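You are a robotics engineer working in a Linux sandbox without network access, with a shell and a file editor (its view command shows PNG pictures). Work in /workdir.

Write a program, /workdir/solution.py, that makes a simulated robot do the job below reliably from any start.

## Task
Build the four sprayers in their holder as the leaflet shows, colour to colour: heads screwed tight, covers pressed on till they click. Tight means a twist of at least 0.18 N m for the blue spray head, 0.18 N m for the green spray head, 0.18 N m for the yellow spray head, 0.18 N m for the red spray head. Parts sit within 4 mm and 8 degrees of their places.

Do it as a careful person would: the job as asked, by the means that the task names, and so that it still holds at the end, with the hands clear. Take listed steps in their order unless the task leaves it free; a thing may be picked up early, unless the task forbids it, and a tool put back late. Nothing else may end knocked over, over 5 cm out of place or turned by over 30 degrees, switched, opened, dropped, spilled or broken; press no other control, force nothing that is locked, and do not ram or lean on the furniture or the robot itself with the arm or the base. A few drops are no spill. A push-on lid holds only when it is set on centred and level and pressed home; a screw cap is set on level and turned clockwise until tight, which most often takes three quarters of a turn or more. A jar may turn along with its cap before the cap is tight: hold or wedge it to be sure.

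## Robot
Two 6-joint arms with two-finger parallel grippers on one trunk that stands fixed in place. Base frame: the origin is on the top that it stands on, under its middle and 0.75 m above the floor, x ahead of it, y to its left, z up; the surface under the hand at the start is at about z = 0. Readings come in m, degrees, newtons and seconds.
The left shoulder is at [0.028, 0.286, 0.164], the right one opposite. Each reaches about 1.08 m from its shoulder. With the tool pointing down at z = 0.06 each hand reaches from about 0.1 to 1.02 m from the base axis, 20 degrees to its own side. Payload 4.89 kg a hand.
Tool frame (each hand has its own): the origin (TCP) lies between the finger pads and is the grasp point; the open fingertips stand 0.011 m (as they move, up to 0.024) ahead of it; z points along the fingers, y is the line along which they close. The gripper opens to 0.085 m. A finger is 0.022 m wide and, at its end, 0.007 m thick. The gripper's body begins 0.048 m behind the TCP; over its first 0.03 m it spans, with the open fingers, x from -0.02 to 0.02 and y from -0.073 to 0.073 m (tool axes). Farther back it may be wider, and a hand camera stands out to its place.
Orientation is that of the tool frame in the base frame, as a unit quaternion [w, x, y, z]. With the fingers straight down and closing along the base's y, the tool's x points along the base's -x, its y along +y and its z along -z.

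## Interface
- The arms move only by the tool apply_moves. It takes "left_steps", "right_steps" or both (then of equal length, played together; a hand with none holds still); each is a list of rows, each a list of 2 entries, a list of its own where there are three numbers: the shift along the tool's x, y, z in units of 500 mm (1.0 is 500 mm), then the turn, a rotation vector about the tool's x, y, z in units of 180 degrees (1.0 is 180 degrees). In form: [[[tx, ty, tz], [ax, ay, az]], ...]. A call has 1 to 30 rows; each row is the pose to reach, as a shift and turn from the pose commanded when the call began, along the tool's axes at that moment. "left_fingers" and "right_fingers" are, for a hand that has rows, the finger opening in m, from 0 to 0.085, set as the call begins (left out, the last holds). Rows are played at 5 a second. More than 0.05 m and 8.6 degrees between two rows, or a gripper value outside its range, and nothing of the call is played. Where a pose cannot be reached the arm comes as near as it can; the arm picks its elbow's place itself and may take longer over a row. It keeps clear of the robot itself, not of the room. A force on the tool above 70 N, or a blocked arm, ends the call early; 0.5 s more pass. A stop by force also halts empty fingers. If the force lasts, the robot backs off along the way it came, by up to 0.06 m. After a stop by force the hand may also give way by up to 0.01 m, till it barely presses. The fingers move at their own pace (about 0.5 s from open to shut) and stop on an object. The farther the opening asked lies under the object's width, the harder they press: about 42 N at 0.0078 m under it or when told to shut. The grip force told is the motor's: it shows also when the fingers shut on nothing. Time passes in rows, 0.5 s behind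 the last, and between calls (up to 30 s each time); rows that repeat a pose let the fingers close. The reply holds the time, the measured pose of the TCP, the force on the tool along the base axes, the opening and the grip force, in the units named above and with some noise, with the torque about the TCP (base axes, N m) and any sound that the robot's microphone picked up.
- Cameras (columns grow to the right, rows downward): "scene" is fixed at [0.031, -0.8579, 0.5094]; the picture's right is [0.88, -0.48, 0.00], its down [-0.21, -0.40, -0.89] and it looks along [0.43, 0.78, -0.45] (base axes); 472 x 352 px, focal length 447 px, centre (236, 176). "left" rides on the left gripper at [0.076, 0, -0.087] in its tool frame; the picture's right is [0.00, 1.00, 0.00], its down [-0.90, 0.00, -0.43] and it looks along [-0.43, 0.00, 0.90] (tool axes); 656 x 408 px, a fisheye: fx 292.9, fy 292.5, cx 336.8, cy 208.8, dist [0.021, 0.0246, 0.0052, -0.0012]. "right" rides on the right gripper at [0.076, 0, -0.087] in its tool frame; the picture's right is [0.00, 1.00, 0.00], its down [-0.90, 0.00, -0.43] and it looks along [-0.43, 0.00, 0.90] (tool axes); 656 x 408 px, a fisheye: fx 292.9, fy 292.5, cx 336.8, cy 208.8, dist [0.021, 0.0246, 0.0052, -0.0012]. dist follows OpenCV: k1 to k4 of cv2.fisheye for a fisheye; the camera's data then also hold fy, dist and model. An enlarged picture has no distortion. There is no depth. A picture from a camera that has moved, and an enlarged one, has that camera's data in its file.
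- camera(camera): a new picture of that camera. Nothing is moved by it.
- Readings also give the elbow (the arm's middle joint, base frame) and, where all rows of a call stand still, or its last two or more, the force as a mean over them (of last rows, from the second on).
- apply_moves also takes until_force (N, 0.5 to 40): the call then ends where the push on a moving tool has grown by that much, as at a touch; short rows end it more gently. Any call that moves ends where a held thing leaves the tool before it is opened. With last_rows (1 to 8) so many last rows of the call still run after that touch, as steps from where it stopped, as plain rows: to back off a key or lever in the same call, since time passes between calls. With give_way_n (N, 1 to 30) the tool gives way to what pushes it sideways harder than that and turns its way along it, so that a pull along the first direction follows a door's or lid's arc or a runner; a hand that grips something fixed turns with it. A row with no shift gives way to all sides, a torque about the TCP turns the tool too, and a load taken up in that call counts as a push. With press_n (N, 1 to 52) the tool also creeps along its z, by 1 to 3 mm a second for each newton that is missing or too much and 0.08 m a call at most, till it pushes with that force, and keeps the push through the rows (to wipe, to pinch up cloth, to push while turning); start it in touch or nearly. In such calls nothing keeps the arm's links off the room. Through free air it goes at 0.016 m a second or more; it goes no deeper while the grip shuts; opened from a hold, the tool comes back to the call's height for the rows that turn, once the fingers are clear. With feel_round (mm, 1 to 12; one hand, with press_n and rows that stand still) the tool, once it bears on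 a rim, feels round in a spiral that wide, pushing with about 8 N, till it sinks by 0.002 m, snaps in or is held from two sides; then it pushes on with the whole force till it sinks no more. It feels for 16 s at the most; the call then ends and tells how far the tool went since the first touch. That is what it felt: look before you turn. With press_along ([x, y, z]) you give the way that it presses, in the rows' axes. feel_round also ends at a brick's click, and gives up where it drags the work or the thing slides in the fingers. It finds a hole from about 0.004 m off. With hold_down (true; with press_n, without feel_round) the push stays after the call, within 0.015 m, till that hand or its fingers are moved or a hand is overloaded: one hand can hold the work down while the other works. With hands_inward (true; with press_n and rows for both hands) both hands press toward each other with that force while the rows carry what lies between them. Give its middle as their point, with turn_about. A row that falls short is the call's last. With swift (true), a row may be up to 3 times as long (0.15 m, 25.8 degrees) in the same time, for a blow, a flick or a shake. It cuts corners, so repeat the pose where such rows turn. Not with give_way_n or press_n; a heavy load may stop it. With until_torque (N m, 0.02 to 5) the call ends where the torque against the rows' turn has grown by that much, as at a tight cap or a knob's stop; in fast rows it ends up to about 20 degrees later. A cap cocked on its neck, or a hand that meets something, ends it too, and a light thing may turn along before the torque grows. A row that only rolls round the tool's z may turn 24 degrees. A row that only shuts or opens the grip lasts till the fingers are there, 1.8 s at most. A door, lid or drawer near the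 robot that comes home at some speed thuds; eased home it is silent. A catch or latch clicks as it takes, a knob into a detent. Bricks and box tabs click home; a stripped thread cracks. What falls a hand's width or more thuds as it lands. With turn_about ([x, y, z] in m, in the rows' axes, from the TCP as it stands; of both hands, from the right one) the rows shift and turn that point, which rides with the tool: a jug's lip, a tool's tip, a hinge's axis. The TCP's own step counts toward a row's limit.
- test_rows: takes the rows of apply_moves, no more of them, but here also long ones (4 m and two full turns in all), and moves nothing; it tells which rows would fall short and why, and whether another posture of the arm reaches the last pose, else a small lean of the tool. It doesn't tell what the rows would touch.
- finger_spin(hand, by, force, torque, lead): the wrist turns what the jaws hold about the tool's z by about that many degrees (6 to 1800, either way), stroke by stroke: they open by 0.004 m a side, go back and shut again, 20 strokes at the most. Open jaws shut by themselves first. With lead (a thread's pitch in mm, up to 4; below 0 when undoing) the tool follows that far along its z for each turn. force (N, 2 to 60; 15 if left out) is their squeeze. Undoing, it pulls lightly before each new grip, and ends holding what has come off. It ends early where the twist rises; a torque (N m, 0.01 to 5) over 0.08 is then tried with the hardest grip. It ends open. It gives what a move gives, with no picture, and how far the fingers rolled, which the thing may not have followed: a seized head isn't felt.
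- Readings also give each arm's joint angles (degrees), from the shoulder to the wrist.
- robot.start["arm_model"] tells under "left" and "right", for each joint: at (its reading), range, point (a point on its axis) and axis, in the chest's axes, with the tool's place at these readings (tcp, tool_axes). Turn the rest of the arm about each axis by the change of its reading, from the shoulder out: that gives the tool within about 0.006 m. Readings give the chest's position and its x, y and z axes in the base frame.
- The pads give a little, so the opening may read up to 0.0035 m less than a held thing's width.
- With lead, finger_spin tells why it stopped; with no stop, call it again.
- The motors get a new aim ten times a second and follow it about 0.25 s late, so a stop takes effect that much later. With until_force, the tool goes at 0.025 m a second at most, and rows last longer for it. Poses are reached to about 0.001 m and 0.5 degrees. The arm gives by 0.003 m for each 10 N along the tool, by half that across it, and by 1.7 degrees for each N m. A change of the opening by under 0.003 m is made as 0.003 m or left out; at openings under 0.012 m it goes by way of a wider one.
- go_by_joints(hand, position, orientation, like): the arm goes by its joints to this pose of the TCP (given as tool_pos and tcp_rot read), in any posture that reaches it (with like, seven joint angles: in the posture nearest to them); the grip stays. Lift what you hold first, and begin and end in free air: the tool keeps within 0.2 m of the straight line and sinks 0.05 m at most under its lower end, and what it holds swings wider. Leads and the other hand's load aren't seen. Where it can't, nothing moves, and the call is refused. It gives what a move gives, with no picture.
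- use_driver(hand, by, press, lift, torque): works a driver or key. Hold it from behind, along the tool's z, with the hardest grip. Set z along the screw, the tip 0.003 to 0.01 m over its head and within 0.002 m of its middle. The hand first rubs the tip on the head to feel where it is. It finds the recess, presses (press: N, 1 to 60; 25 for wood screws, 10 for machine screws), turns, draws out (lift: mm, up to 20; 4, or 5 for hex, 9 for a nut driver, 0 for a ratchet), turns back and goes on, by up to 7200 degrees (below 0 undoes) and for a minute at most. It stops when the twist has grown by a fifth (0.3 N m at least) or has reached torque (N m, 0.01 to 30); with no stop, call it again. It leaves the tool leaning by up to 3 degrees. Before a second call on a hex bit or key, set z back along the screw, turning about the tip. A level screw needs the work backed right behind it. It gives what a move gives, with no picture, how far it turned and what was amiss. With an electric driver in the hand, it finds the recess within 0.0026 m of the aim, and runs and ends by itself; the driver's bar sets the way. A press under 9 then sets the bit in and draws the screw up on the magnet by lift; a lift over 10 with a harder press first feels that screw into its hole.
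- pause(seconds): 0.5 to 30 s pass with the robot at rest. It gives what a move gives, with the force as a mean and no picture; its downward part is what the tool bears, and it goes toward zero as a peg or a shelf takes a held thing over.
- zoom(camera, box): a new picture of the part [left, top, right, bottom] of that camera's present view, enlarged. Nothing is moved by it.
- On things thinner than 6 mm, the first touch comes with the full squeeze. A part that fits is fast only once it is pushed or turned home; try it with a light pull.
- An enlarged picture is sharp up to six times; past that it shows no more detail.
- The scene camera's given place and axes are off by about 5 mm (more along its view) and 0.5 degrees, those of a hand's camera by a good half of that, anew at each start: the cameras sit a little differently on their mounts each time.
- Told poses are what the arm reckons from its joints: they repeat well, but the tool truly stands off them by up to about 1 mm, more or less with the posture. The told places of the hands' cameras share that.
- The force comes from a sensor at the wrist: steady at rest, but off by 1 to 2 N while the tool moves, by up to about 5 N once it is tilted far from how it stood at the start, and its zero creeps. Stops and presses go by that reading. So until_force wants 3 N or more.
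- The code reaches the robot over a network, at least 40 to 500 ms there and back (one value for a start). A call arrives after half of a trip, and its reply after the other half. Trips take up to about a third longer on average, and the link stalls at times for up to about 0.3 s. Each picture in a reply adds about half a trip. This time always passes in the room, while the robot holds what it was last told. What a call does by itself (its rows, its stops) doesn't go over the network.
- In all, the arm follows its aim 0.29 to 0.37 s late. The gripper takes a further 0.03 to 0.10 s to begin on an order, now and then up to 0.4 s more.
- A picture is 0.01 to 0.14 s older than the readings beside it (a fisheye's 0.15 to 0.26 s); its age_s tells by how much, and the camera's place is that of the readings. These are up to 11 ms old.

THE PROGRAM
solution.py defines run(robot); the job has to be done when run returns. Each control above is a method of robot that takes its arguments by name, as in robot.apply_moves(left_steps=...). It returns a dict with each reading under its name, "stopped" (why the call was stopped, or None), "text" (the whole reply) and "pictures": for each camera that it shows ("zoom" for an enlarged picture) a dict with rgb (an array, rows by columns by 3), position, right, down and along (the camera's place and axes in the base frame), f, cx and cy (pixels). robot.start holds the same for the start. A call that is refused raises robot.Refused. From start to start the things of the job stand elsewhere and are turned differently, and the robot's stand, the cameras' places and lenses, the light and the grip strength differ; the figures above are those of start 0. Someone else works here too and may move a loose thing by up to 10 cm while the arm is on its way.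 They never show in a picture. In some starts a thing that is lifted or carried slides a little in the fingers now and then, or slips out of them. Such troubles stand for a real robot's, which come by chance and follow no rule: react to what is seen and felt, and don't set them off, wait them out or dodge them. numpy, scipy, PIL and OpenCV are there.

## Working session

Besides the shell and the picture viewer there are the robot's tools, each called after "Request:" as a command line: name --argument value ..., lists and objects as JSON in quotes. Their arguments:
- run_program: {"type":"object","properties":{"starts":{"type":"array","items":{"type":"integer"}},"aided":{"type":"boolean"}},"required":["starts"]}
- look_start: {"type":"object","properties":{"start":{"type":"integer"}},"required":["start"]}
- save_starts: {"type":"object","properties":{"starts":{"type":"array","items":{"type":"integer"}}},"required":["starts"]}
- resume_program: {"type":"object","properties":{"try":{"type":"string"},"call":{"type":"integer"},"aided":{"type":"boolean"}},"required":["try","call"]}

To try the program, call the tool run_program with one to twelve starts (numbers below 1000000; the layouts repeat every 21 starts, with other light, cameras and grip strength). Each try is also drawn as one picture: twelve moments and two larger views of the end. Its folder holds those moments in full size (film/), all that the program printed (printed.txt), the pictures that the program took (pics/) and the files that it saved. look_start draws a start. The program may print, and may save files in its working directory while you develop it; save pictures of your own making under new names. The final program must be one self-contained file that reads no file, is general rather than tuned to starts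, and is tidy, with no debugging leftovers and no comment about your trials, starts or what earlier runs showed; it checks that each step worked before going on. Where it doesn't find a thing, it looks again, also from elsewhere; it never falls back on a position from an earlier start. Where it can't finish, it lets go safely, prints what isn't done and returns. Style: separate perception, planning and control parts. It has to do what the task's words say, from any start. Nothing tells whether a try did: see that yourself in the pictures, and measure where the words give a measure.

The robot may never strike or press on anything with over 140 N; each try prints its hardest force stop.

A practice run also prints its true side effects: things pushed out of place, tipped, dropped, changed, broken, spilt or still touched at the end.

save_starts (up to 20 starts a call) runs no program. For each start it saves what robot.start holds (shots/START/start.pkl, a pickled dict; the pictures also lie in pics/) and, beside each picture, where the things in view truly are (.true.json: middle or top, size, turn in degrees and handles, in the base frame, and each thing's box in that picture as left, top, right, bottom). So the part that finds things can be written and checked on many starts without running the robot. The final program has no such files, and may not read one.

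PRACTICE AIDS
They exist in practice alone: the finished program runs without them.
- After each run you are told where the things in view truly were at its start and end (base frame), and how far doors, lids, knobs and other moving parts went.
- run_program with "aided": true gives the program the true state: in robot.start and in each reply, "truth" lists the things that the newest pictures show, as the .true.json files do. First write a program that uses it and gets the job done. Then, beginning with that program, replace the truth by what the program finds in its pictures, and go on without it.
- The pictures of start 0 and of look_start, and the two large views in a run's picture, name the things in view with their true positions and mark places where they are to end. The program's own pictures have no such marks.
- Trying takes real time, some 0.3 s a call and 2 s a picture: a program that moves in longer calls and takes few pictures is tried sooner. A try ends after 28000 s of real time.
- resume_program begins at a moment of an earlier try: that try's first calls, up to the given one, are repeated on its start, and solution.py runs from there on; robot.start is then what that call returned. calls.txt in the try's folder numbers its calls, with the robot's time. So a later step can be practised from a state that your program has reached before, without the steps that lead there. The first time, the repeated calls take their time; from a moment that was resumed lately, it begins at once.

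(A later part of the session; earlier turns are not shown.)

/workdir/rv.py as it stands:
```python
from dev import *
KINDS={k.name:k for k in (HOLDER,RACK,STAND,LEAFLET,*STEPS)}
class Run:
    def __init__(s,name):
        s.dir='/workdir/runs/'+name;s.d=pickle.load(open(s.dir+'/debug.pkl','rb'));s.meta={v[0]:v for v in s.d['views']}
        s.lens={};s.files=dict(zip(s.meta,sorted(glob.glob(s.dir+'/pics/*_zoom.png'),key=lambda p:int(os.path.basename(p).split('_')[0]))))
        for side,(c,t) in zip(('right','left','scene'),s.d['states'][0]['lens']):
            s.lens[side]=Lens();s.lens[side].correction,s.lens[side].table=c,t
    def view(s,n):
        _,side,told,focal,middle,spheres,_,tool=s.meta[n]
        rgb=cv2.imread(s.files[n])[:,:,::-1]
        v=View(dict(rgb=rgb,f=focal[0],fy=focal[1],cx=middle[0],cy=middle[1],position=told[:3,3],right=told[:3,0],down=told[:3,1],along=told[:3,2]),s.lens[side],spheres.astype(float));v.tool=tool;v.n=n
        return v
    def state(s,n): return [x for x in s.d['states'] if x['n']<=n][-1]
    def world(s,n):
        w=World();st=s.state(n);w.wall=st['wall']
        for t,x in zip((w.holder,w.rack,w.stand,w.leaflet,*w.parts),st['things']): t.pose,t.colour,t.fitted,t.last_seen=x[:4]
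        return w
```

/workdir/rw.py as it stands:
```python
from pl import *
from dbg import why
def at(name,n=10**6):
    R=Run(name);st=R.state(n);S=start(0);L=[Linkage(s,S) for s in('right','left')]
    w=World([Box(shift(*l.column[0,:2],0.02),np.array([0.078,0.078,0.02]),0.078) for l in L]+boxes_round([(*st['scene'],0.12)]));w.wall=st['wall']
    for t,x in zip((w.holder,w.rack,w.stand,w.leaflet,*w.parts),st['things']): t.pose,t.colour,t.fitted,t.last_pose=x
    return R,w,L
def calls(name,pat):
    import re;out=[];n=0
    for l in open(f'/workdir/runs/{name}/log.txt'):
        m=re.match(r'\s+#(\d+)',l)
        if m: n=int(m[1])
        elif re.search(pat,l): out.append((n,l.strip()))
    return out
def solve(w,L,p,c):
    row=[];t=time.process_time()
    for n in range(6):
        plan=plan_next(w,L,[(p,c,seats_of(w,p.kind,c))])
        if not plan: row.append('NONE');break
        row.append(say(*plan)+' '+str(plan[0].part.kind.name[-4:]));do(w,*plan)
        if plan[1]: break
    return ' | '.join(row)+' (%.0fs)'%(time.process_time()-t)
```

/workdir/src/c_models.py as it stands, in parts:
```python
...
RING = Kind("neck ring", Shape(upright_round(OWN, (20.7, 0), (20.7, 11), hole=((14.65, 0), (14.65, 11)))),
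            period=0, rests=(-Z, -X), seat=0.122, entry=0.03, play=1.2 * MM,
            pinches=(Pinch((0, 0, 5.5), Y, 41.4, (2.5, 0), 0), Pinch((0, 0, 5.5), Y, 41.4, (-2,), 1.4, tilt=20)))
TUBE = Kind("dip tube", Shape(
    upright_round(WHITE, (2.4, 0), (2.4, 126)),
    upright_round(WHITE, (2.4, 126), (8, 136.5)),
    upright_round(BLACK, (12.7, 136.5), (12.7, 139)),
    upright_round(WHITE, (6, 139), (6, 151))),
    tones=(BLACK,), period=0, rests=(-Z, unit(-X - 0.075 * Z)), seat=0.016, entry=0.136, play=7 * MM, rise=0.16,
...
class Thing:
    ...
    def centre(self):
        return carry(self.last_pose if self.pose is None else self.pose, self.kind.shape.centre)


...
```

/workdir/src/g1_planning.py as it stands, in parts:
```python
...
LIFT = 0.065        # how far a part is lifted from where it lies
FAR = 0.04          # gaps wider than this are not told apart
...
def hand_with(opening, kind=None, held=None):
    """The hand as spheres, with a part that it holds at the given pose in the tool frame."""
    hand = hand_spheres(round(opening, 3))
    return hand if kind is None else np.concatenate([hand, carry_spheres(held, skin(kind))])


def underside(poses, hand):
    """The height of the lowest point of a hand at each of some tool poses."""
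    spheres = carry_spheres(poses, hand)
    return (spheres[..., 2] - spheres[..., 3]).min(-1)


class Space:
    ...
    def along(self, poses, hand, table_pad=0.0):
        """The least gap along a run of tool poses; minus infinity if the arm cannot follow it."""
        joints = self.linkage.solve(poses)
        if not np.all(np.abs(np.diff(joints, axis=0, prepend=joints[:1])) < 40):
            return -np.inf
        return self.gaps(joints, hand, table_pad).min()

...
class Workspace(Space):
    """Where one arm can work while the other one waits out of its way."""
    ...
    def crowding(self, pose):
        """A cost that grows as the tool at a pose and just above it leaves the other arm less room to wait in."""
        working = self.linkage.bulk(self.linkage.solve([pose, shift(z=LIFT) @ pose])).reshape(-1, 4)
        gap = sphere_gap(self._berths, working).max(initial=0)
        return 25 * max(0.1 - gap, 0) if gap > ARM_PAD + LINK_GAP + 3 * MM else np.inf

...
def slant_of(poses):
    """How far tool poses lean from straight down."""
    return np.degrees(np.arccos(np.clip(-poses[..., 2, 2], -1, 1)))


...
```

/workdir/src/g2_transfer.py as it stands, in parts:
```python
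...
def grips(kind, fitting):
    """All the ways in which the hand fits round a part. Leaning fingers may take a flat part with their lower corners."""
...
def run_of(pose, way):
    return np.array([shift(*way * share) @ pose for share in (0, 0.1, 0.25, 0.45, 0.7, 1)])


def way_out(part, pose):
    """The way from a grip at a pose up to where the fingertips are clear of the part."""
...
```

```bash
cd /workdir && cat src/g1_planning.py | sed -n 1,190p; cat dbg.py
```

```text
# ======================================================================
# Planning
# ======================================================================

# An obstacle: a box about the origin of its pose, with rounded upright edges, grown by pad.
Box = namedtuple("Box", "pose half corner pad", defaults=(0.0, 0.0))

LIFT = 0.065        # how far a part is lifted from where it lies
FAR = 0.04          # gaps wider than this are not told apart
TRAVEL_GAP = 0.025  # kept from everything on the way from place to place
LOW_GAP = 0.02      # the same for a part that is carried low, so that it would not fall far
LINK_GAP = 0.012    # kept between the arm's links and everything
SELF_GAP = 0.028    # the robot keeps its own parts this far apart, whatever it is told
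COLUMN_GAP = 0.043  # and a hand this far from the column of its own arm
ARM_PAD = 0.022     # the other arm is taken to be this much thicker, for the same reason
COLUMN_PAD = 0.037  # and so is the column that it stands on


def block(x, y, z, pad=0.0, frame=np.eye(4)):
    low, high = np.array([x, y, z], float).T
    return Box(frame @ shift(*(low + high) / 2), (high - low) / 2, 0.0, pad)


def boxes_of(shape, pose):
    return [Box(pose @ shift(*solid.centre), solid.half, solid.corner) for solid in shape.solids]


def boxes_round(spheres, pad=0.0):
    return [Box(shift(*sphere[:3]), np.zeros(3), 0.0, sphere[3] + pad) for sphere in spheres]


MAST = [Box(shift(z=0.05), np.array([0.053, 0.053, 0.05]), 0.053, 0.002),
        block((-0.12, 0.088), (-0.03, 0.03), (0.07, 0.105), 0.004),
        block((-0.02, 0.02), (-0.02, 0.02), (0, 0.9), 0.015, shift(z=0.1) @ turn(Y, -14)),
        block((-0.3, -0.05), (-0.08, 0.08), (0.8, 1.0))]


def room(world):
    """The furniture, and the space that is left alone because it is not looked into."""
    boxes = [*MAST, *world.fixtures, block((-2, 2), (world.wall, 2), (-1, 2)), block((-2, -0.3), (-2, 2), (-1, 2)),
             block((-2, 2), (-2, -0.72), (-1, 0.38))]
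    foot = world.leaflet.pose
    if foot is None:
        return boxes + [block((0.45, 2), (-2, 2), (-1, 0.27))]
    across = (-0.212, 0.212)
    return boxes + [block((0, 0.1), across, (0, 0.312), 0.004, foot @ LEAFLET_LEAN),
                    block((0, 0.2), across, (0, 0.004), 0.002, foot),
                    block((0.2, 2), (-2, 2), (-1, 0.28), 0.0, foot)]


def scenery(world, without=()):
    """Everything that an arm has to keep clear of, but for the other arm and the given things."""
    unsure = [block((-0.03, 0.03), (-0.03, 0.03), (0, 2.1 * part.kind.shape.radius), frame=shift(*part.centre[:2]))
              for part in world.missing if part.last_pose is not None]
    return room(world) + unsure + [box for thing in world.known if thing.kind is not LEAFLET and thing not in without
                                   for box in boxes_of(thing.kind.shape, thing.pose)]


class Obstacles:
    def __init__(self, boxes):
        poses, self.half, self.corner, self.pad = map(np.array, zip(*boxes))
        self.axes, self.centres = poses[:, :3, :3], poses[:, :3, 3]
        self.extent = np.einsum("bij,bj->bi", np.abs(self.axes), self.half) + self.pad[:, None] + FAR

    def gap(self, spheres):
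        """The least distance from each set of spheres (sets x spheres x 4) to any box, at most FAR."""
        centres, radii = spheres[..., :3], spheres[..., 3:]
        low, high = (centres - radii).min(1)[:, None], (centres + radii).max(1)[:, None]
        sets, box = np.nonzero(np.all((low < self.centres + self.extent) & (high > self.centres - self.extent), -1))
        beyond = np.abs((centres[sets] - self.centres[box, None]) @ self.axes[box]) - self.half[box, None]
        corner = self.corner[box, None]
        level = self._outside(beyond[..., 0] + corner, beyond[..., 1] + corner) - corner
        distance = (self._outside(level, beyond[..., 2]) - radii[sets, :, 0]).min(1) - self.pad[box]
        gaps = np.full(len(spheres), FAR)
        np.minimum.at(gaps, sets, distance)
        return gaps

    @staticmethod
    def _outside(a, b):
        return np.hypot(np.maximum(a, 0), np.maximum(b, 0)) + np.minimum(np.maximum(a, b), 0)


def sphere_gap(a, b):
    """The least distance between two sets of spheres, for each of their leading rows."""
    squares = (a[..., :3] ** 2).sum(-1)[..., None] + (b[..., :3] ** 2).sum(-1)[..., None, :]
    distance = np.sqrt(np.maximum(squares - 2 * a[..., :3] @ np.swapaxes(b[..., :3], -1, -2), 0))
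    return (distance - a[..., 3, None] - b[..., None, :, 3]).min((-1, -2))


@lru_cache(maxsize=None)
def skin(kind):
    """Small spheres that cover a part."""
    points = np.concatenate([np.linspace(*solid.hull.edges[:2], 12).reshape(-1, 3) for solid in kind.shape.solids])
    points = points[np.unique(np.round(points / 0.014), axis=0, return_index=True)[1]]
    return np.c_[points, np.full(len(points), 3 * MM)]


def hand_with(opening, kind=None, held=None):
    """The hand as spheres, with a part that it holds at the given pose in the tool frame."""
    hand = hand_spheres(round(opening, 3))
    return hand if kind is None else np.concatenate([hand, carry_spheres(held, skin(kind))])


def underside(poses, hand):
    """The height of the lowest point of a hand at each of some tool poses."""
    spheres = carry_spheres(poses, hand)
    return (spheres[..., 2] - spheres[..., 3]).min(-1)


class Space:
    """Where one arm can be and go among some obstacles."""

    def __init__(self, linkage, boxes):
        self.linkage, self.obstacles = linkage, Obstacles(boxes)

    def gaps(self, joints, hand, table_pad=0.0):
        """The hand's distance from the nearest thing for each row of joint angles; below zero if a link is too near."""
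        upper, fore, wrist = self.linkage.spheres(joints)
        hand = carry_spheres(self.linkage.pose(joints), hand)
        links = np.min([wrist[..., 2].min(1) - 0.06, *(self.obstacles.gap(part) for part in (upper, fore, wrist))], axis=0)
        own = np.minimum(sphere_gap(wrist, upper), sphere_gap(hand, np.concatenate([upper, fore], 1)))
        column = sphere_gap(np.concatenate([wrist, hand], 1), self.linkage.column)
        links = np.min([links - LINK_GAP, own - SELF_GAP, column - COLUMN_GAP], axis=0)
        gaps = np.minimum(self.obstacles.gap(hand), (hand[..., 2] - hand[..., 3]).min(1) - table_pad)
        return np.where(links < 0, np.minimum(links, gaps), gaps)

    def along(self, poses, hand, table_pad=0.0):
        """The least gap along a run of tool poses; minus infinity if the arm cannot follow it."""
        joints = self.linkage.solve(poses)
        if not np.all(np.abs(np.diff(joints, axis=0, prepend=joints[:1])) < 40):
            return -np.inf
        return self.gaps(joints, hand, table_pad).min()

    def rests(self, hand, roll=0.0):
        """The postures in which the arm can wait out of the other one's way."""
        rests = np.array([[pan, lift, bend, lift + bend, 90, roll] for pan in range(-90, 151, 15)
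                          for lift, bend in ((0, 85), (-20, 85), (-30, 115), (-5, 50), (-25, 70), (10, 25))], float)
        return rests[self.gaps(rests, hand) > TRAVEL_GAP]

    def reach(self, pose, way, hand, gap=4 * MM):
        """How much of a straight way (base axes) the hand can go from a pose, as the pose where it then is."""
        poses = np.array([shift(*way * share) @ pose for share in np.linspace(0, 1, int(np.linalg.norm(way) / 0.015) + 2)])
        joints = self.linkage.solve(poses)
        free = np.logical_and.accumulate(np.all(np.abs(np.diff(joints, axis=0, prepend=joints[:1])) < 15, axis=1))
        gaps = self.gaps(joints[free], hand)
        return poses[max(np.logical_and.accumulate(gaps >= min(gap, gaps[:1].sum() - MM)).sum() - 1, 0)]

    def route(self, start, goal, hand, low=False):
        """Joint angles to pass through in straight lines from start to goal, or None. A low route keeps near the table."""
        ends = np.array([start, goal])
        return (low and self._search(ends, hand, LOW_GAP, True) or self._search(ends, hand, TRAVEL_GAP)
                or self._search(ends, hand, TRAVEL_GAP / 2) or self._overhead(ends, hand))

    def _overhead(self, ends, hand):
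        """A way between two postures in tight places: straight up from the one and straight down to the other."""
        up, down = ([end, *self.linkage.solve(straight(pose, self.reach(pose, 0.18 * Z, hand, 2 * MM), 0.05))]
                    for end, pose in zip(ends, self.linkage.pose(ends)))
        middle = self._search(np.array([up[-1], down[-1]]), hand, TRAVEL_GAP / 2)
        return middle and [*up, *middle[1:-1], *down[::-1]]

    def _search(self, ends, hand, gap, low=False):
        """The cheapest way between two postures that keeps a gap from everything, but for near its ends."""
        points, allowed = self.linkage.pose(ends)[:, :3, 3], self.gaps(ends, hand) - 2 * MM

        def free(joints):
            away = np.linalg.norm(self.linkage.pose(joints)[:, None, :3, 3] - points, axis=2)
            return self.gaps(joints, hand) >= np.minimum((allowed + 0.2 * np.maximum(away - 0.02, 0)).min(1), gap)

        def passable(a, b):
            joints = np.linspace(a, b, int(np.abs(a - b).max() / 1.5) + 2)
            return free(joints[2::6]).all() and free(joints).all()

        if not low and passable(*ends):
            return list(ends)
        nodes = np.concatenate([self._waypoints(ends), self._low_waypoints(ends, hand)]) if low else self._waypoints(ends)
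        nodes = nodes[np.all((nodes > self.linkage.LOW) & (nodes < self.linkage.HIGH), axis=1)]
        nodes = np.concatenate([ends, nodes[free(nodes)]])
        height = np.clip(underside(self.linkage.pose(nodes), hand) - 0.04, 0, 0.2) * low
        cost = np.linalg.norm((nodes[:, None] - nodes) * [1, 1.5, 1, 0.4, 0.4, 0.2], axis=2) * (1 + 25 * (height + height[:, None])) + 15
        known = set()
        for _ in range(600):
            previous = dijkstra(cost, indices=1, return_predecessors=True)[1]
            if previous[0] < 0:
                break
            path = [0]
            while path[-1] != 1:
                path.append(previous[path[-1]])
            for a, b in zip(path, path[1:]):
from rv import *
import dev,collections
from tools import start
def setup(i,kind,c):
    w,_=world_of(i);st=start(i);L=[Linkage(s,st) for s in('right','left')]
    w.fixtures=[Box(shift(*l.column[0,:2],0.02),np.array([0.078,0.078,0.02]),0.078) for l in L]
    for k in STEPS:
        for cc in COLOURS[::-1]:
            p=[p for p in w.parts if p.kind is k and not p.fitted and p.colour in(cc,'')][0];seat=w.seat(k,cc)
            if (k,cc)==(kind,c): return w,L,p,twins(kind,seat@turn(Z,809) if kind is HEAD else seat)
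            p.pose=seat;p.fitted=True;p.colour=cc
def why(w,L,p,goals=None):
    for l in L:
        sp=Workspace(w,L,l,(p,));C=collections.Counter();best=[]
        for g in grips(p.kind,False):
            pose=p.pose@g.tool
            if slant_of(pose)>62 or abs(pose[2,1])>0.5: continue
            if not np.isfinite(l.solve(pose)[0]): C['ik']+=1;continue
            a=sp.along(run_of(pose,way_out(p,pose)),hand_with(min(g.width+0.007,0.085)),-FAR);b=sp.along(run_of(pose,LIFT*Z),hand_with(g.width),-FAR);cr=sp.crowding(pose)
            k='table' if underside(pose,hand_with(g.width))<0.0015 else 'ikrun' if np.isinf(a) or np.isinf(b) else 'coming' if a<LEAST_GAP else 'leaving' if b<LEAST_GAP else 'crowd' if np.isinf(cr) else 'ok%.0f'%(g.width*1000)
            C[k]+=1;best.append((round(min(a,b)*1000,1),k,round(slant_of(pose))))
        print(' pick',l.side,dict(C),sorted(best)[-3:])
        if goals is not None:
            C=collections.Counter()
            for g in grips(p.kind,False):
                for goal in goals:
                    e=goal@g.tool
                    if slant_of(e)>p.kind.slant+2 or g.width>0.05: continue
                    C['ik' if not np.isfinite(l.solve(e)[0]) else 'crowd' if np.isinf(sp.crowding(e)) else 'gap' if np.isinf(place_cost(sp,e,g.width,p.kind.rise).cost) else 'ok']+=1
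            print(' place',l.side,dict(C))
if __name__=='__main__':
  for a in ((2,HEAD,'red'),(7,COVER,'red'),(14,RING,'yellow')):
    w,L,p,s=setup(*a);print(a[0],p,p.centre,'tilt',angle_between(p.pose[:3,2],Z),'wall',w.wall,'holder',w.holder.pose[:2,3],[l.column for l in L]);why(w,L,p,s)
```

```bash
cd /workdir && export OMP_NUM_THREADS=1 && sed -n 190,280p src/g1_planning.py; cat > t.py <<'E'
from rw import *
R,w,L=at('045_start56',140)
p=[p for p in w.parts if p.kind is RING and p.colour=='yellow'][0]
print(p.centre,[ (str(t),t.centre.round(3)) for t in w.known if np.linalg.norm((t.centre-p.centre)[:2])<0.25],L[0].column)
import collections
for gone in ([],[t for t in w.parts if t.kind is TUBE and t.pose[0,3]<0.28]):
  for l in L:
    sp=Workspace(w,L,l,(p,*gone));rows=[]
    for g in grips(RING,False):
        pose=p.pose@g.tool
        if slant_of(pose)>62 or abs(pose[2,1])>0.5: continue
        if not np.isfinite(l.solve(pose)[0]): continue
        a=sp.along(run_of(pose,way_out(p,pose)),hand_with(min(g.width+0.007,0.085)),-FAR);b=sp.along(run_of(pose,LIFT*Z),hand_with(g.width),-FAR);cr=sp.crowding(pose)
        rows.append((round(min(a,b)*1000,1),round(underside(pose,hand_with(g.width))*1000,1),round(cr,1),round(slant_of(pose)),round(np.degrees(np.arctan2(-pose[1,2],-pose[0,2]))),round(np.degrees(np.arctan2(pose[1,0],pose[0,0])))))
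    print(l.side,len(gone),len(rows));[print('  ',*r) for r in sorted(rows)[-14:]]
E
python t.py
```

```text
            for a, b in zip(path, path[1:]):
                if (a, b) not in known and not passable(nodes[a], nodes[b]):
                    cost[a, b] = cost[b, a] = 0
                    break
                known.add((a, b))
            else:
                return list(nodes[path])
        return None

    def _waypoints(self, ends):
        """Postures worth passing through: above and round both ends, and with the fingers down over the table."""
        ways = [rise * Z for rise in (0.05, 0.12, 0.22)] + [0.07 * Z + 0.09 * side for side in (X, -X, Y, -Y)]
        near = self.linkage.solve([shift(*way) @ pose for pose in self.linkage.pose(ends) for way in ways])
        raised = [end - [0, lift, 0, lift * level, 0, 0] for end in ends for lift in (8, 20) for level in (0, 1)]
        over = self.linkage.solve([pointing_down(x, y, z) for x in (0.2, 0.33, 0.46) for y in np.linspace(-0.45, 0.45, 7)
                                   for z in (0.3, 0.45)])
        over[:, 5] = ends[:, 5].mean()
        return np.concatenate([near, raised, over])

    def _low_waypoints(self, ends, hand):
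        """Postures just over the table round both ends and between them, and round the goal at its own height."""
        poses = self.linkage.pose(ends)
        start, goal = poses[:, :3, 3] * [1, 1, 0]
        sides = np.array([turn(Z, angle)[:3, 0] for angle in range(0, 360, 45)])
        porches = np.concatenate([goal + radius * sides for radius in (0.08, 0.15)])
        spots = np.concatenate([porches, *(point + 0.1 * sides for point in (start, (start + goal) / 2))])
        nodes = [shift(*spot - goal) @ poses[1] for spot in porches]
        for pose, place, bottom in zip(poses, (start, goal), underside(poses, hand)):
            nodes += [shift(*spot - place + (height - bottom) * Z) @ pose for spot in spots for height in (0.042, 0.085)]
        return self.linkage.solve(nodes)


class Workspace(Space):
    """Where one arm can work while the other one waits out of its way."""

    def __init__(self, world, linkages, linkage, without=()):
        self.world, self.other = world, linkages[linkage is linkages[0]]
        super().__init__(linkage, scenery(world, without) + boxes_round(self.other.column, COLUMN_PAD))

    @cached_property
    def _berths(self):
        return self.other.bulk(Space(self.other, scenery(self.world)).rests(hand_with(0.085)))

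    def crowding(self, pose):
        """A cost that grows as the tool at a pose and just above it leaves the other arm less room to wait in."""
        working = self.linkage.bulk(self.linkage.solve([pose, shift(z=LIFT) @ pose])).reshape(-1, 4)
        gap = sphere_gap(self._berths, working).max(initial=0)
        return 25 * max(0.1 - gap, 0) if gap > ARM_PAD + LINK_GAP + 3 * MM else np.inf

    def effort(self, poses, wariness=5.0):
        """What it costs to work with the tool at each of some poses, and more where that has given trouble."""
        here, above = (self.linkage.strain(self.linkage.solve(shift(z=rise) @ poses)) for rise in (0, 0.11))
        costs = slant_of(poses) / 25 + here + np.fmin(above, 2)
        for linkage, pose in self.world.shunned:
            if linkage is self.linkage:
                near = np.linalg.norm((poses - pose)[..., :3, 3], axis=-1) < 0.02
                costs[near & (np.linalg.norm((poses - pose)[..., :3, :3], axis=(-1, -2)) < 0.6)] += wariness
        return costs


def elbow_room(waiting, working, postures):
    """Rates a waiting arm's postures by the room that they leave another arm on its way, above all at its next two stops."""
    stops = np.array([joints for joints in postures if np.isfinite(joints[0])])
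    way = np.concatenate([np.linspace(a, b, int(np.abs(a - b).max() / 12) + 2) for a, b in zip(stops, stops[1:])])
    swept, needed = (working.bulk(joints).reshape(-1, 4) for joints in (way, stops[1:3]))

    def merit(joints):
        spheres = waiting.bulk(joints)
        return min(sphere_gap(spheres, swept), 0.16) + 10 * min(sphere_gap(spheres, needed) - 0.06, 0)

    return merit


def slant_of(poses):
    """How far tool poses lean from straight down."""
    return np.degrees(np.arccos(np.clip(-poses[..., 2, 2], -1, 1)))


def tool_path(linkage, corners):
    """Tool poses, each within one row of the last, along straight lines through joint space."""
    poses = []
    for a, b in zip(corners, corners[1:]):
        fine = linkage.pose(np.linspace(a, b, 41))
        steps = np.array([separation(p, q) for p, q in zip(fine, fine[1:])]) / [0.04, 7.5]
        rows = np.r_[0, np.cumsum(np.maximum(steps.max(1), np.abs(a - b).max() / 40 / 10) + 1e-6)]
        shares = np.interp(np.linspace(0, rows[-1], int(rows[-1]) + 2)[1:], rows, np.linspace(0, 1, 41))
        poses += [*linkage.pose(a + shares[:, None] * (b - a)), fine[-1]]
    return poses
[ 0.1638 -0.3774  0.0055] [('tube rack', array([ 0.37 , -0.38 ,  0.029])), ('red bottle', array([ 0.346, -0.234,  0.079])), ('yellow neck ring', array([ 0.164, -0.377,  0.005])), ('red neck ring', array([ 0.346, -0.234,  0.128])), ('dip tube', array([ 0.402, -0.381,  0.083])), ('dip tube', array([ 0.335, -0.38 ,  0.083])), ('dip tube', array([ 0.267, -0.382,  0.083])), ('yellow pump cover', array([ 0.183, -0.2  ,  0.008]))] [[ 0.0599 -0.4199  0.0639  0.066 ]
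 [ 0.0599 -0.4199  0.0889  0.066 ]
 [ 0.0599 -0.4199  0.1139  0.066 ]
 [ 0.0599 -0.4199  0.1389  0.066 ]
 [ 0.0599 -0.4199  0.1639  0.066 ]]
right 0 182
   -14.8 -2.0 0 40 26 26
   -14.8 -0.1 0 40 56 -124
   -14.8 -0.1 0 40 56 56
   -14.3 -3.9 0 60 56 -124
   -14.1 -0.1 0 40 26 -154
   -14.1 -0.1 0 40 26 26
   -13.6 -1.4 0 50 56 -124
   -13.6 -1.4 0 50 56 56
   -12.9 -27.2 0 60 56 56
   -12.4 -2.7 0 60 56 -124
   -10.4 -2.0 0 40 41 -139
   -10.4 -2.0 0 40 41 41
   -8.9 -0.1 0 40 41 -139
   -8.9 -0.1 0 40 41 41
left 0 928
   -13.0 0.4 0.6 20 26 26
   -13.0 2.7 0.8 20 56 56
   -13.0 4.6 0.9 20 -19 -19
   -12.4 2.7 0.6 20 41 41
   -12.4 4.6 0.8 20 56 56
   -12.1 2.7 0.6 20 26 26
   -11.7 4.6 0.6 20 41 41
   -11.5 2.7 0.6 30 41 41
   -11.4 4.6 0.6 20 26 26
   -10.9 -0.8 0.6 30 56 56
   -10.3 4.8 0.5 30 41 41
   -9.9 1.3 0.6 30 56 56
   -5.2 -0.8 0.4 30 41 41
   -4.1 1.3 0.4 30 41 41
right 1 182
   -10.4 -2.0 0 40 41 -139
   -10.4 -2.0 0 40 41 41
   -10.2 5.4 0 40 26 -154
   -9.2 5.4 0 40 26 26
   -8.9 -0.1 0 40 41 -139
   -8.9 -0.1 0 40 41 41
   -8.7 3.5 0 50 26 -154
   -8.7 3.5 0 50 26 26
   -7.6 5.1 0 50 26 -154
   -7.6 5.1 0 50 26 26
   -5.3 -2.0 0 40 26 -154
   -4.1 -2.0 0 40 26 26
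   -3.7 -0.1 0 40 26 -154
   -2.6 -0.1 0 40 26 26
left 1 928
   -5.1 2.7 0.4 30 26 26
   -4.7 3.5 0.2 40 26 26
   -4.2 5.4 0.4 40 26 -154
   -4.1 1.3 0.4 30 41 41
   -3.9 4.8 0.3 30 26 26
   -3.2 5.4 0.2 40 26 26
   -1.9 -0.8 0.3 30 11 11
   -0.8 1.3 0.3 30 11 11
   0.7 -2.0 0.3 40 26 -154
   1.1 -0.8 0.2 30 26 26
   1.9 -2.0 0.0 40 26 26
   2.2 1.3 0.2 30 26 26
   2.3 -0.1 0.3 40 26 -154
   3.4 -0.1 0 40 26 26
```

```bash
cd /workdir && cat sub.py pl.py sim.py; sed -n 108,249p src/c_models.py | grep -n -A32 "def fingertip"; sed -n 1,106p src/a_geometry.py | grep -E "^def |^[A-Z]"
```

```text
def sub(p,a,b):
    p='/workdir/src/'+[f for f in __import__('os').listdir('/workdir/src') if f.startswith(p)][0]
    s=open(p).read();assert s.count(a)==1,(p,a,s.count(a));open(p,'w').write(s.replace(a,b))
def block(p,a,b,new):
    p='/workdir/src/'+[f for f in __import__('os').listdir('/workdir/src') if f.startswith(p)][0]
    s=open(p).read();i=s.index(a);j=s.index(b,i) if b else len(s);open(p,'w').write(s[:i]+new+s[j:])
from rv import *
from tools import start
from multiprocessing import Pool
RUNS={int(r.split('start')[1])%21:os.path.basename(r) for r in sorted(glob.glob('/workdir/runs/03[39]_*')+glob.glob('/workdir/runs/042_start3[789]'))}
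def load(i):
    w=world_of(i)[0] if i in SETS else Run(RUNS[i]).world(Run(RUNS[i]).d['states'][0]['n'])
    st=start(0);L=[Linkage(s,st) for s in('right','left')]
    w.fixtures=[Box(shift(*l.column[0,:2],0.02),np.array([0.078,0.078,0.02]),0.078) for l in L]
    w.expect_tubes()
    for p in w.missing:
        if p.last_pose is not None: p.pose=p.last_pose
    return w,L
def seats_of(w,kind,c):
    seat=w.seat(kind,c);return twins(kind,seat@turn(Z,809) if kind is HEAD else seat)
def tasks(w,kind): return [(p,c,seats_of(w,kind,c)) for c in COLOURS[::-1] if not w.fitted(kind,c) for p in w.loose if p.kind is kind and (kind is TUBE or p.colour==c)]
def do(w,T,c):
    T.part.pose=T.goal
    if c: T.part.pose=w.seat(T.part.kind,c);T.part.fitted=True;T.part.colour=c
def say(T,c): return f'{"" if c else "DOWN "}{T.part.colour[:1]}:{T.linkage.side[0]} {T.cost:.1f} s{slant_of(T.part.pose@T.grip.tool):.0f}/{slant_of(T.goal@T.grip.tool):.0f} w{T.grip.width*1000:.0f}+{(T.opening-T.grip.width)*1000:.0f}'
def one(i):
    w,L=load(i);out=[f'== {i}']
    for kind in STEPS:
        row=[];t=time.process_time()
        for n in range(12):
            ts=tasks(w,kind)
            if not ts: break
            plan=plan_next(w,L,ts)
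            if not plan: row.append('NONE');plan=Transfer(99,L[0],ts[0][0],Grip(np.eye(4),0,0,0),0,ts[0][2][0],0),ts[0][1]
            if plan[0].cost>3 or not plan[1]: row.append(say(*plan))
            do(w,*plan)
        if row: out.append('  '+kind.name[-5:]+' '+' | '.join(row)+' (%.0fs)'%(time.process_time()-t))
    return '\n'.join(out)
if __name__=='__main__':
    with Pool(2) as p:
        for r in p.imap(one,[int(a) for a in sys.argv[1:]] or sorted({*SETS,*RUNS})): print(r,flush=True)
"""offline kinematic run of the Builder (no physics, no pictures)"""
from rw import *
import copy,io,contextlib,collections
S0=start(0)
class FR:
    class Refused(Exception): pass
    def __init__(s): s.start={k:v for k,v in S0.items()}
LOG=[];ST={}
def put(arm,pose):
    q=arm.linkage.solve(pose)
    if not np.isfinite(q[0]): LOG.append(f'UNREACHABLE {arm.side} {pose[:3,3]}');return False
    R=arm.link.readings;s=arm.side
    R[s+'_tool_pos']=pose[:3,3].copy();R[s+'_tcp_rot']=np.roll(Rotation.from_matrix(pose[:3,:3]).as_quat(),1);R[s+'_joint angles']=np.insert(q,2,0);return True
def play(self,poses,fingers=None,**o):
    poses=list(poses);R=self.link.readings;s=self.side;stopped=None;ST['rows']+=len(poses);ST['calls']+=1
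    if o and self.load is not None:
        for k,p in enumerate(poses):
            if carry(p@inverse(self.grip.tool),self.load.kind.shape.corners)[:,2].min()<0.0005: poses=poses[:k+1];stopped='touch';break
    put(self,poses[-1]);self.aim=self.pose
    if fingers is not None: R[s+'_gripper_width']=fingers or ST['w'];R[s+'_grasp_force']=0 if fingers else 40
    self._follow_load();return stopped
Arm.play=play
Cell.look=lambda s,*a,**k:None
Cell.survey=lambda s:None
Builder.check_on=lambda s,*a:None
Builder.look_at_load=lambda s,a:True
World.refit=lambda s,*a,**k:True
def lower(s,arm,seat,rings): arm.play([shift(z=arm.grip.short)@seat@arm.grip.tool]);return True
Builder.lower=lower
def screw(s,arm,start,opening):
    p=arm.aim@turn(Z,89)
    if not np.isfinite(arm.linkage.solve(p)[0]): p=arm.aim@turn(Z,89-180)
    l=arm.load;arm.load=None;arm.play([p]);arm.load=l;return start@turn(Z,-809)
Builder.screw=screw
def scatter(w,p,rng):
    kind=p.kind;a=p.centre[:2];ob=Obstacles(scenery(w,(p,)));rests=list(kind.rests[kind is TUBE:])
    for _ in range(400):
        s=a+rng.normal(0,0.055,2);k=rng.integers(len(rests))
        lv=level_under(np.r_[s,0],w.known);pose=shift(*s)@resting(kind.shape,rests[k],rng.uniform(0,360),lv)
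        S=carry_spheres(shift(z=0.001)@pose,skin(kind))*[1,1,1,0]
        if ob.gap(S[None])[0]>0.0003 and not (lv>0.03 and rng.random()<0.8): break
    return pose
_pick=Builder.pick
def pick(s,arm,T):
    ST['w']=T.grip.width;LOG.append(f'pick {T.part} {(T.part.centre*1000).round()} {say(T,1)} to {(T.goal[:3,3]*1000).round()}');_pick(s,arm,T)
    rng=ST['rng']
    if id(T.part) not in ST['done'] and rng.random()<ST['p']*(0.3 if T.part.kind is BOTTLE else 1): ST['drop']=rng.random()
    ST['done'].add(id(T.part))
Builder.pick=pick
_mv=Arm.move
def move(s,poses,fingers=None):
    if s.load is None or ST['drop'] is None: return _mv(s,poses,fingers)
    k=max(1,int(ST['drop']*len(poses)));ST['drop']=None;p=s.load;_mv(s,poses[:k]);s.load=None;s.link.readings[s.side+'_gripper_width']=0.0
    ST['true'][id(p)]=scatter(ST['world'],p,ST['rng']);p.forget();ST['drops']+=1;raise Mishap('dropped')
Arm.move=move
def search(s,p):
    pt=p.centre*[1,1,0]+0.04*Z;eyes=[];n=0
    for _ in range(7):
        l,pose=plan_vantage(s.world,s.linkages,pt,eyes)
        if l is None or n==2: break
        eyes.append((pose@Arm.CAMERA)[:3,3])
        if s.visit(s.arm_of(l),pose): n+=1
        else: LOG.append('VISIT failed')
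    p.pose=ST['true'].pop(id(p),p.last_pose);LOG.append(f'found {p} {(p.centre*1000).round()} tilt {angle_between(p.pose[:3,2],Z):.0f}')
Cell.search=search
_adv=Builder.advance
def adv(s,kind):
    snap=pickle.dumps(([(t.pose,t.colour,t.fitted,t.last_pose) for t in (s.world.holder,s.world.rack,s.world.stand,s.world.leaflet,*s.world.parts)],s.world.wall,{k:v for k,v in s.cell.link.readings.items() if k.startswith(('left','right'))},kind.name))
    try: return _adv(s,kind)
    except Mishap: raise
    except Trouble as t:
        f=f'tmp/snap_{ST["name"]}_{len(LOG)}.pkl';open(f,'wb').write(snap);LOG.append(f'TROUBLE {t} {f}');raise
Builder.advance=adv
def gu(s,colours,reason):
    p=[p for p in s.world.loose if reason.endswith(p.kind.name) and p.colour in(*colours,'')]
    LOG.append(f'GIVE UP {reason} '+' '.join(f'{(x.centre*1000).round()} rel {(carry(inverse(s.world.holder.pose),x.centre)*1000).round()} tilt {angle_between(x.pose[:3,2],Z):.0f}' for x in p))
    open(f'tmp/snap_{ST["name"]}_{len(LOG)}.pkl','wb').write(pickle.dumps(([(t.pose,t.colour,t.fitted,t.last_pose) for t in (s.world.holder,s.world.rack,s.world.stand,s.world.leaflet,*s.world.parts)],s.world.wall,{k:v for k,v in s.cell.link.readings.items() if k.startswith(('left','right'))},p[0].kind.name)))
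    LOG[-1]+=f' tmp/snap_{ST["name"]}_{len(LOG)}.pkl'
    for x,c in zip(p,colours): c=x.colour or c;x.pose,x.fitted,x.colour=s.world.seat(x.kind,c),True,c
Builder.give_up=gu
def make(i,seed=0,p=0):
    w,_=load(i);cell=Cell(FR());w.fixtures=cell.world.fixtures;cell.world=w;cell.unseen=[]
    ST.update(rows=0,calls=0,w=0,rng=np.random.default_rng(seed),done=set(),drop=None,true={},p=p,world=w,drops=0,name=f'{i}_{seed}');LOG.clear()
    for a in cell.arms: put(a,pointing_down(0.4,-0.25*a.linkage.mirror[1],0.42));a.aim=a.pose
    return Builder(cell)
def restore(f):
    things,wall,R,kind=pickle.load(open(f,'rb'));b=make(0);w=b.world;w.wall=wall;b.cell.link.readings.update(R)
    for t,x in zip((w.holder,w.rack,w.stand,w.leaflet,*w.parts),things): t.pose,t.colour,t.fitted,t.last_pose=x
    for a in b.cell.arms: a.aim=a.pose
    return b,KINDS[kind]
def trial(a):
    b=make(*a);t=time.process_time()
    with contextlib.redirect_stdout(io.StringIO()):
        try: b.build()
        except Exception as e: LOG.append('STOPPED '+(str(e) if isinstance(e,Trouble) else __import__('traceback').format_exc()[-600:]))
    left=sum(not p.fitted for p in b.world.parts)
    out=[f'== {a} drops {ST["drops"]} picks {sum(l.startswith("pick") for l in LOG)} rows {ST["rows"]} left {left} cpu {time.process_time()-t:.0f}']
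    for k,l in enumerate(LOG):
        if l.startswith(('TROUBLE','GIVE','STOPPED','UNREACH')): out.append('   '+(LOG[k-1]+' -> ' if l[0] in'TU' else '')+l)
    return '\n'.join(out)
if __name__=='__main__':
    p,s0,n=float(sys.argv[1]),int(sys.argv[2]),int(sys.argv[3]);LAY=sorted({*SETS,*RUNS})
    with Pool(2) as pool:
        for r in pool.imap(trial,[(LAY[s%len(LAY)],s,p) for s in range(s0,s0+n)]): print(r,flush=True)
37:def fingertip(opening):
38-    """How far the fingertips stand ahead of the TCP."""
39-    return (finger_joint(opening)[2] + 44.5) * MM
40-
41-
42-@lru_cache(maxsize=None)
43-def hand_spheres(opening):
44-    """The gripper and its camera as spheres in the tool frame."""
45-    half, tip, joint = opening / MM / 2, fingertip(opening) / MM, finger_joint(opening)
46-    knuckle = joint + [0, 18, -6.5]
47-    root = np.array([0, 55.2, -63.5]) + np.array([0, 6.9, -23.8]) * opening / 0.085
48-    finger = np.concatenate(
49-        [balls((x, half + 3.75, tip - 3.75), (x, half + 3.75, tip - 33.75), 5, 3.75) for x in (-7.25, 0, 7.25)]
50-        + [balls((0, half + 7.5, tip - 12.5), (0, half + 7.5, tip - 36), 4, 7.5), balls(knuckle, root, 4, 10)]
51-        + [balls(joint + x * X, knuckle + x * X, 2, 7.5) for x in (-7, 7)]
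52-        + [balls(joint + x * X, (x, 13.2, -77.5), 5, 6.5) for x in (-12, 12)])
53-    body = np.concatenate([
54-        balls((0, -10, -69.5), (0, 10, -69.5), 2, 20), balls((0, -28, -92), (0, 28, -92), 2, 28),
55-        balls((0, 0, -112), (0, 0, -150), 2, 40), balls((-40, 0, -104), (79, 0, -103), 4, 27)])
56-    return np.concatenate([finger, finger * [1, -1, 1, 1], body]) * MM
57-
58-
59-def carry_spheres(poses, spheres):
60-    """Spheres carried by one pose or by an array of poses."""
61-    centres = spheres[:, :3] @ np.swapaxes(poses[..., :3, :3], -1, -2) + poses[..., None, :3, 3]
62-    return np.concatenate([centres, np.broadcast_to(spheres[:, 3:], (*centres.shape[:-1], 1))], -1)
63-
64-
65-class Linkage:
66-    """One six-joint arm, elbow up. The left one is the mirror image of the right one."""
67-
68-    UPPER, FORE, OFFSET, WRIST, TOOL = 0.425, 0.392, 0.134, 0.1, 0.242
69-    LOW, HIGH = np.array([-130, -60, 12, -60, 18, -172]), np.array([160, 105, 156, 265, 162, 172])
The file has four parts: models (what the things and the robot look like),
MM = 0.001
X, Y, Z = np.eye(3)
def unit(v):
def shift(x=0.0, y=0.0, z=0.0):
def turn(axis, degrees):
def inverse(pose):
def carry(pose, points):
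def rotation_vector(pose):
def squared(pose):
def angle_between(a, b):
def heading(pose):
def wrapped(degrees, period=360):
def nudged(pose, step):
def adjoint(pose):
def pointing_down(x, y, z, yaw=0.0):
def between(a, b, share):
def separation(a, b):
def straight(a, b, step, swing=8.0):
```

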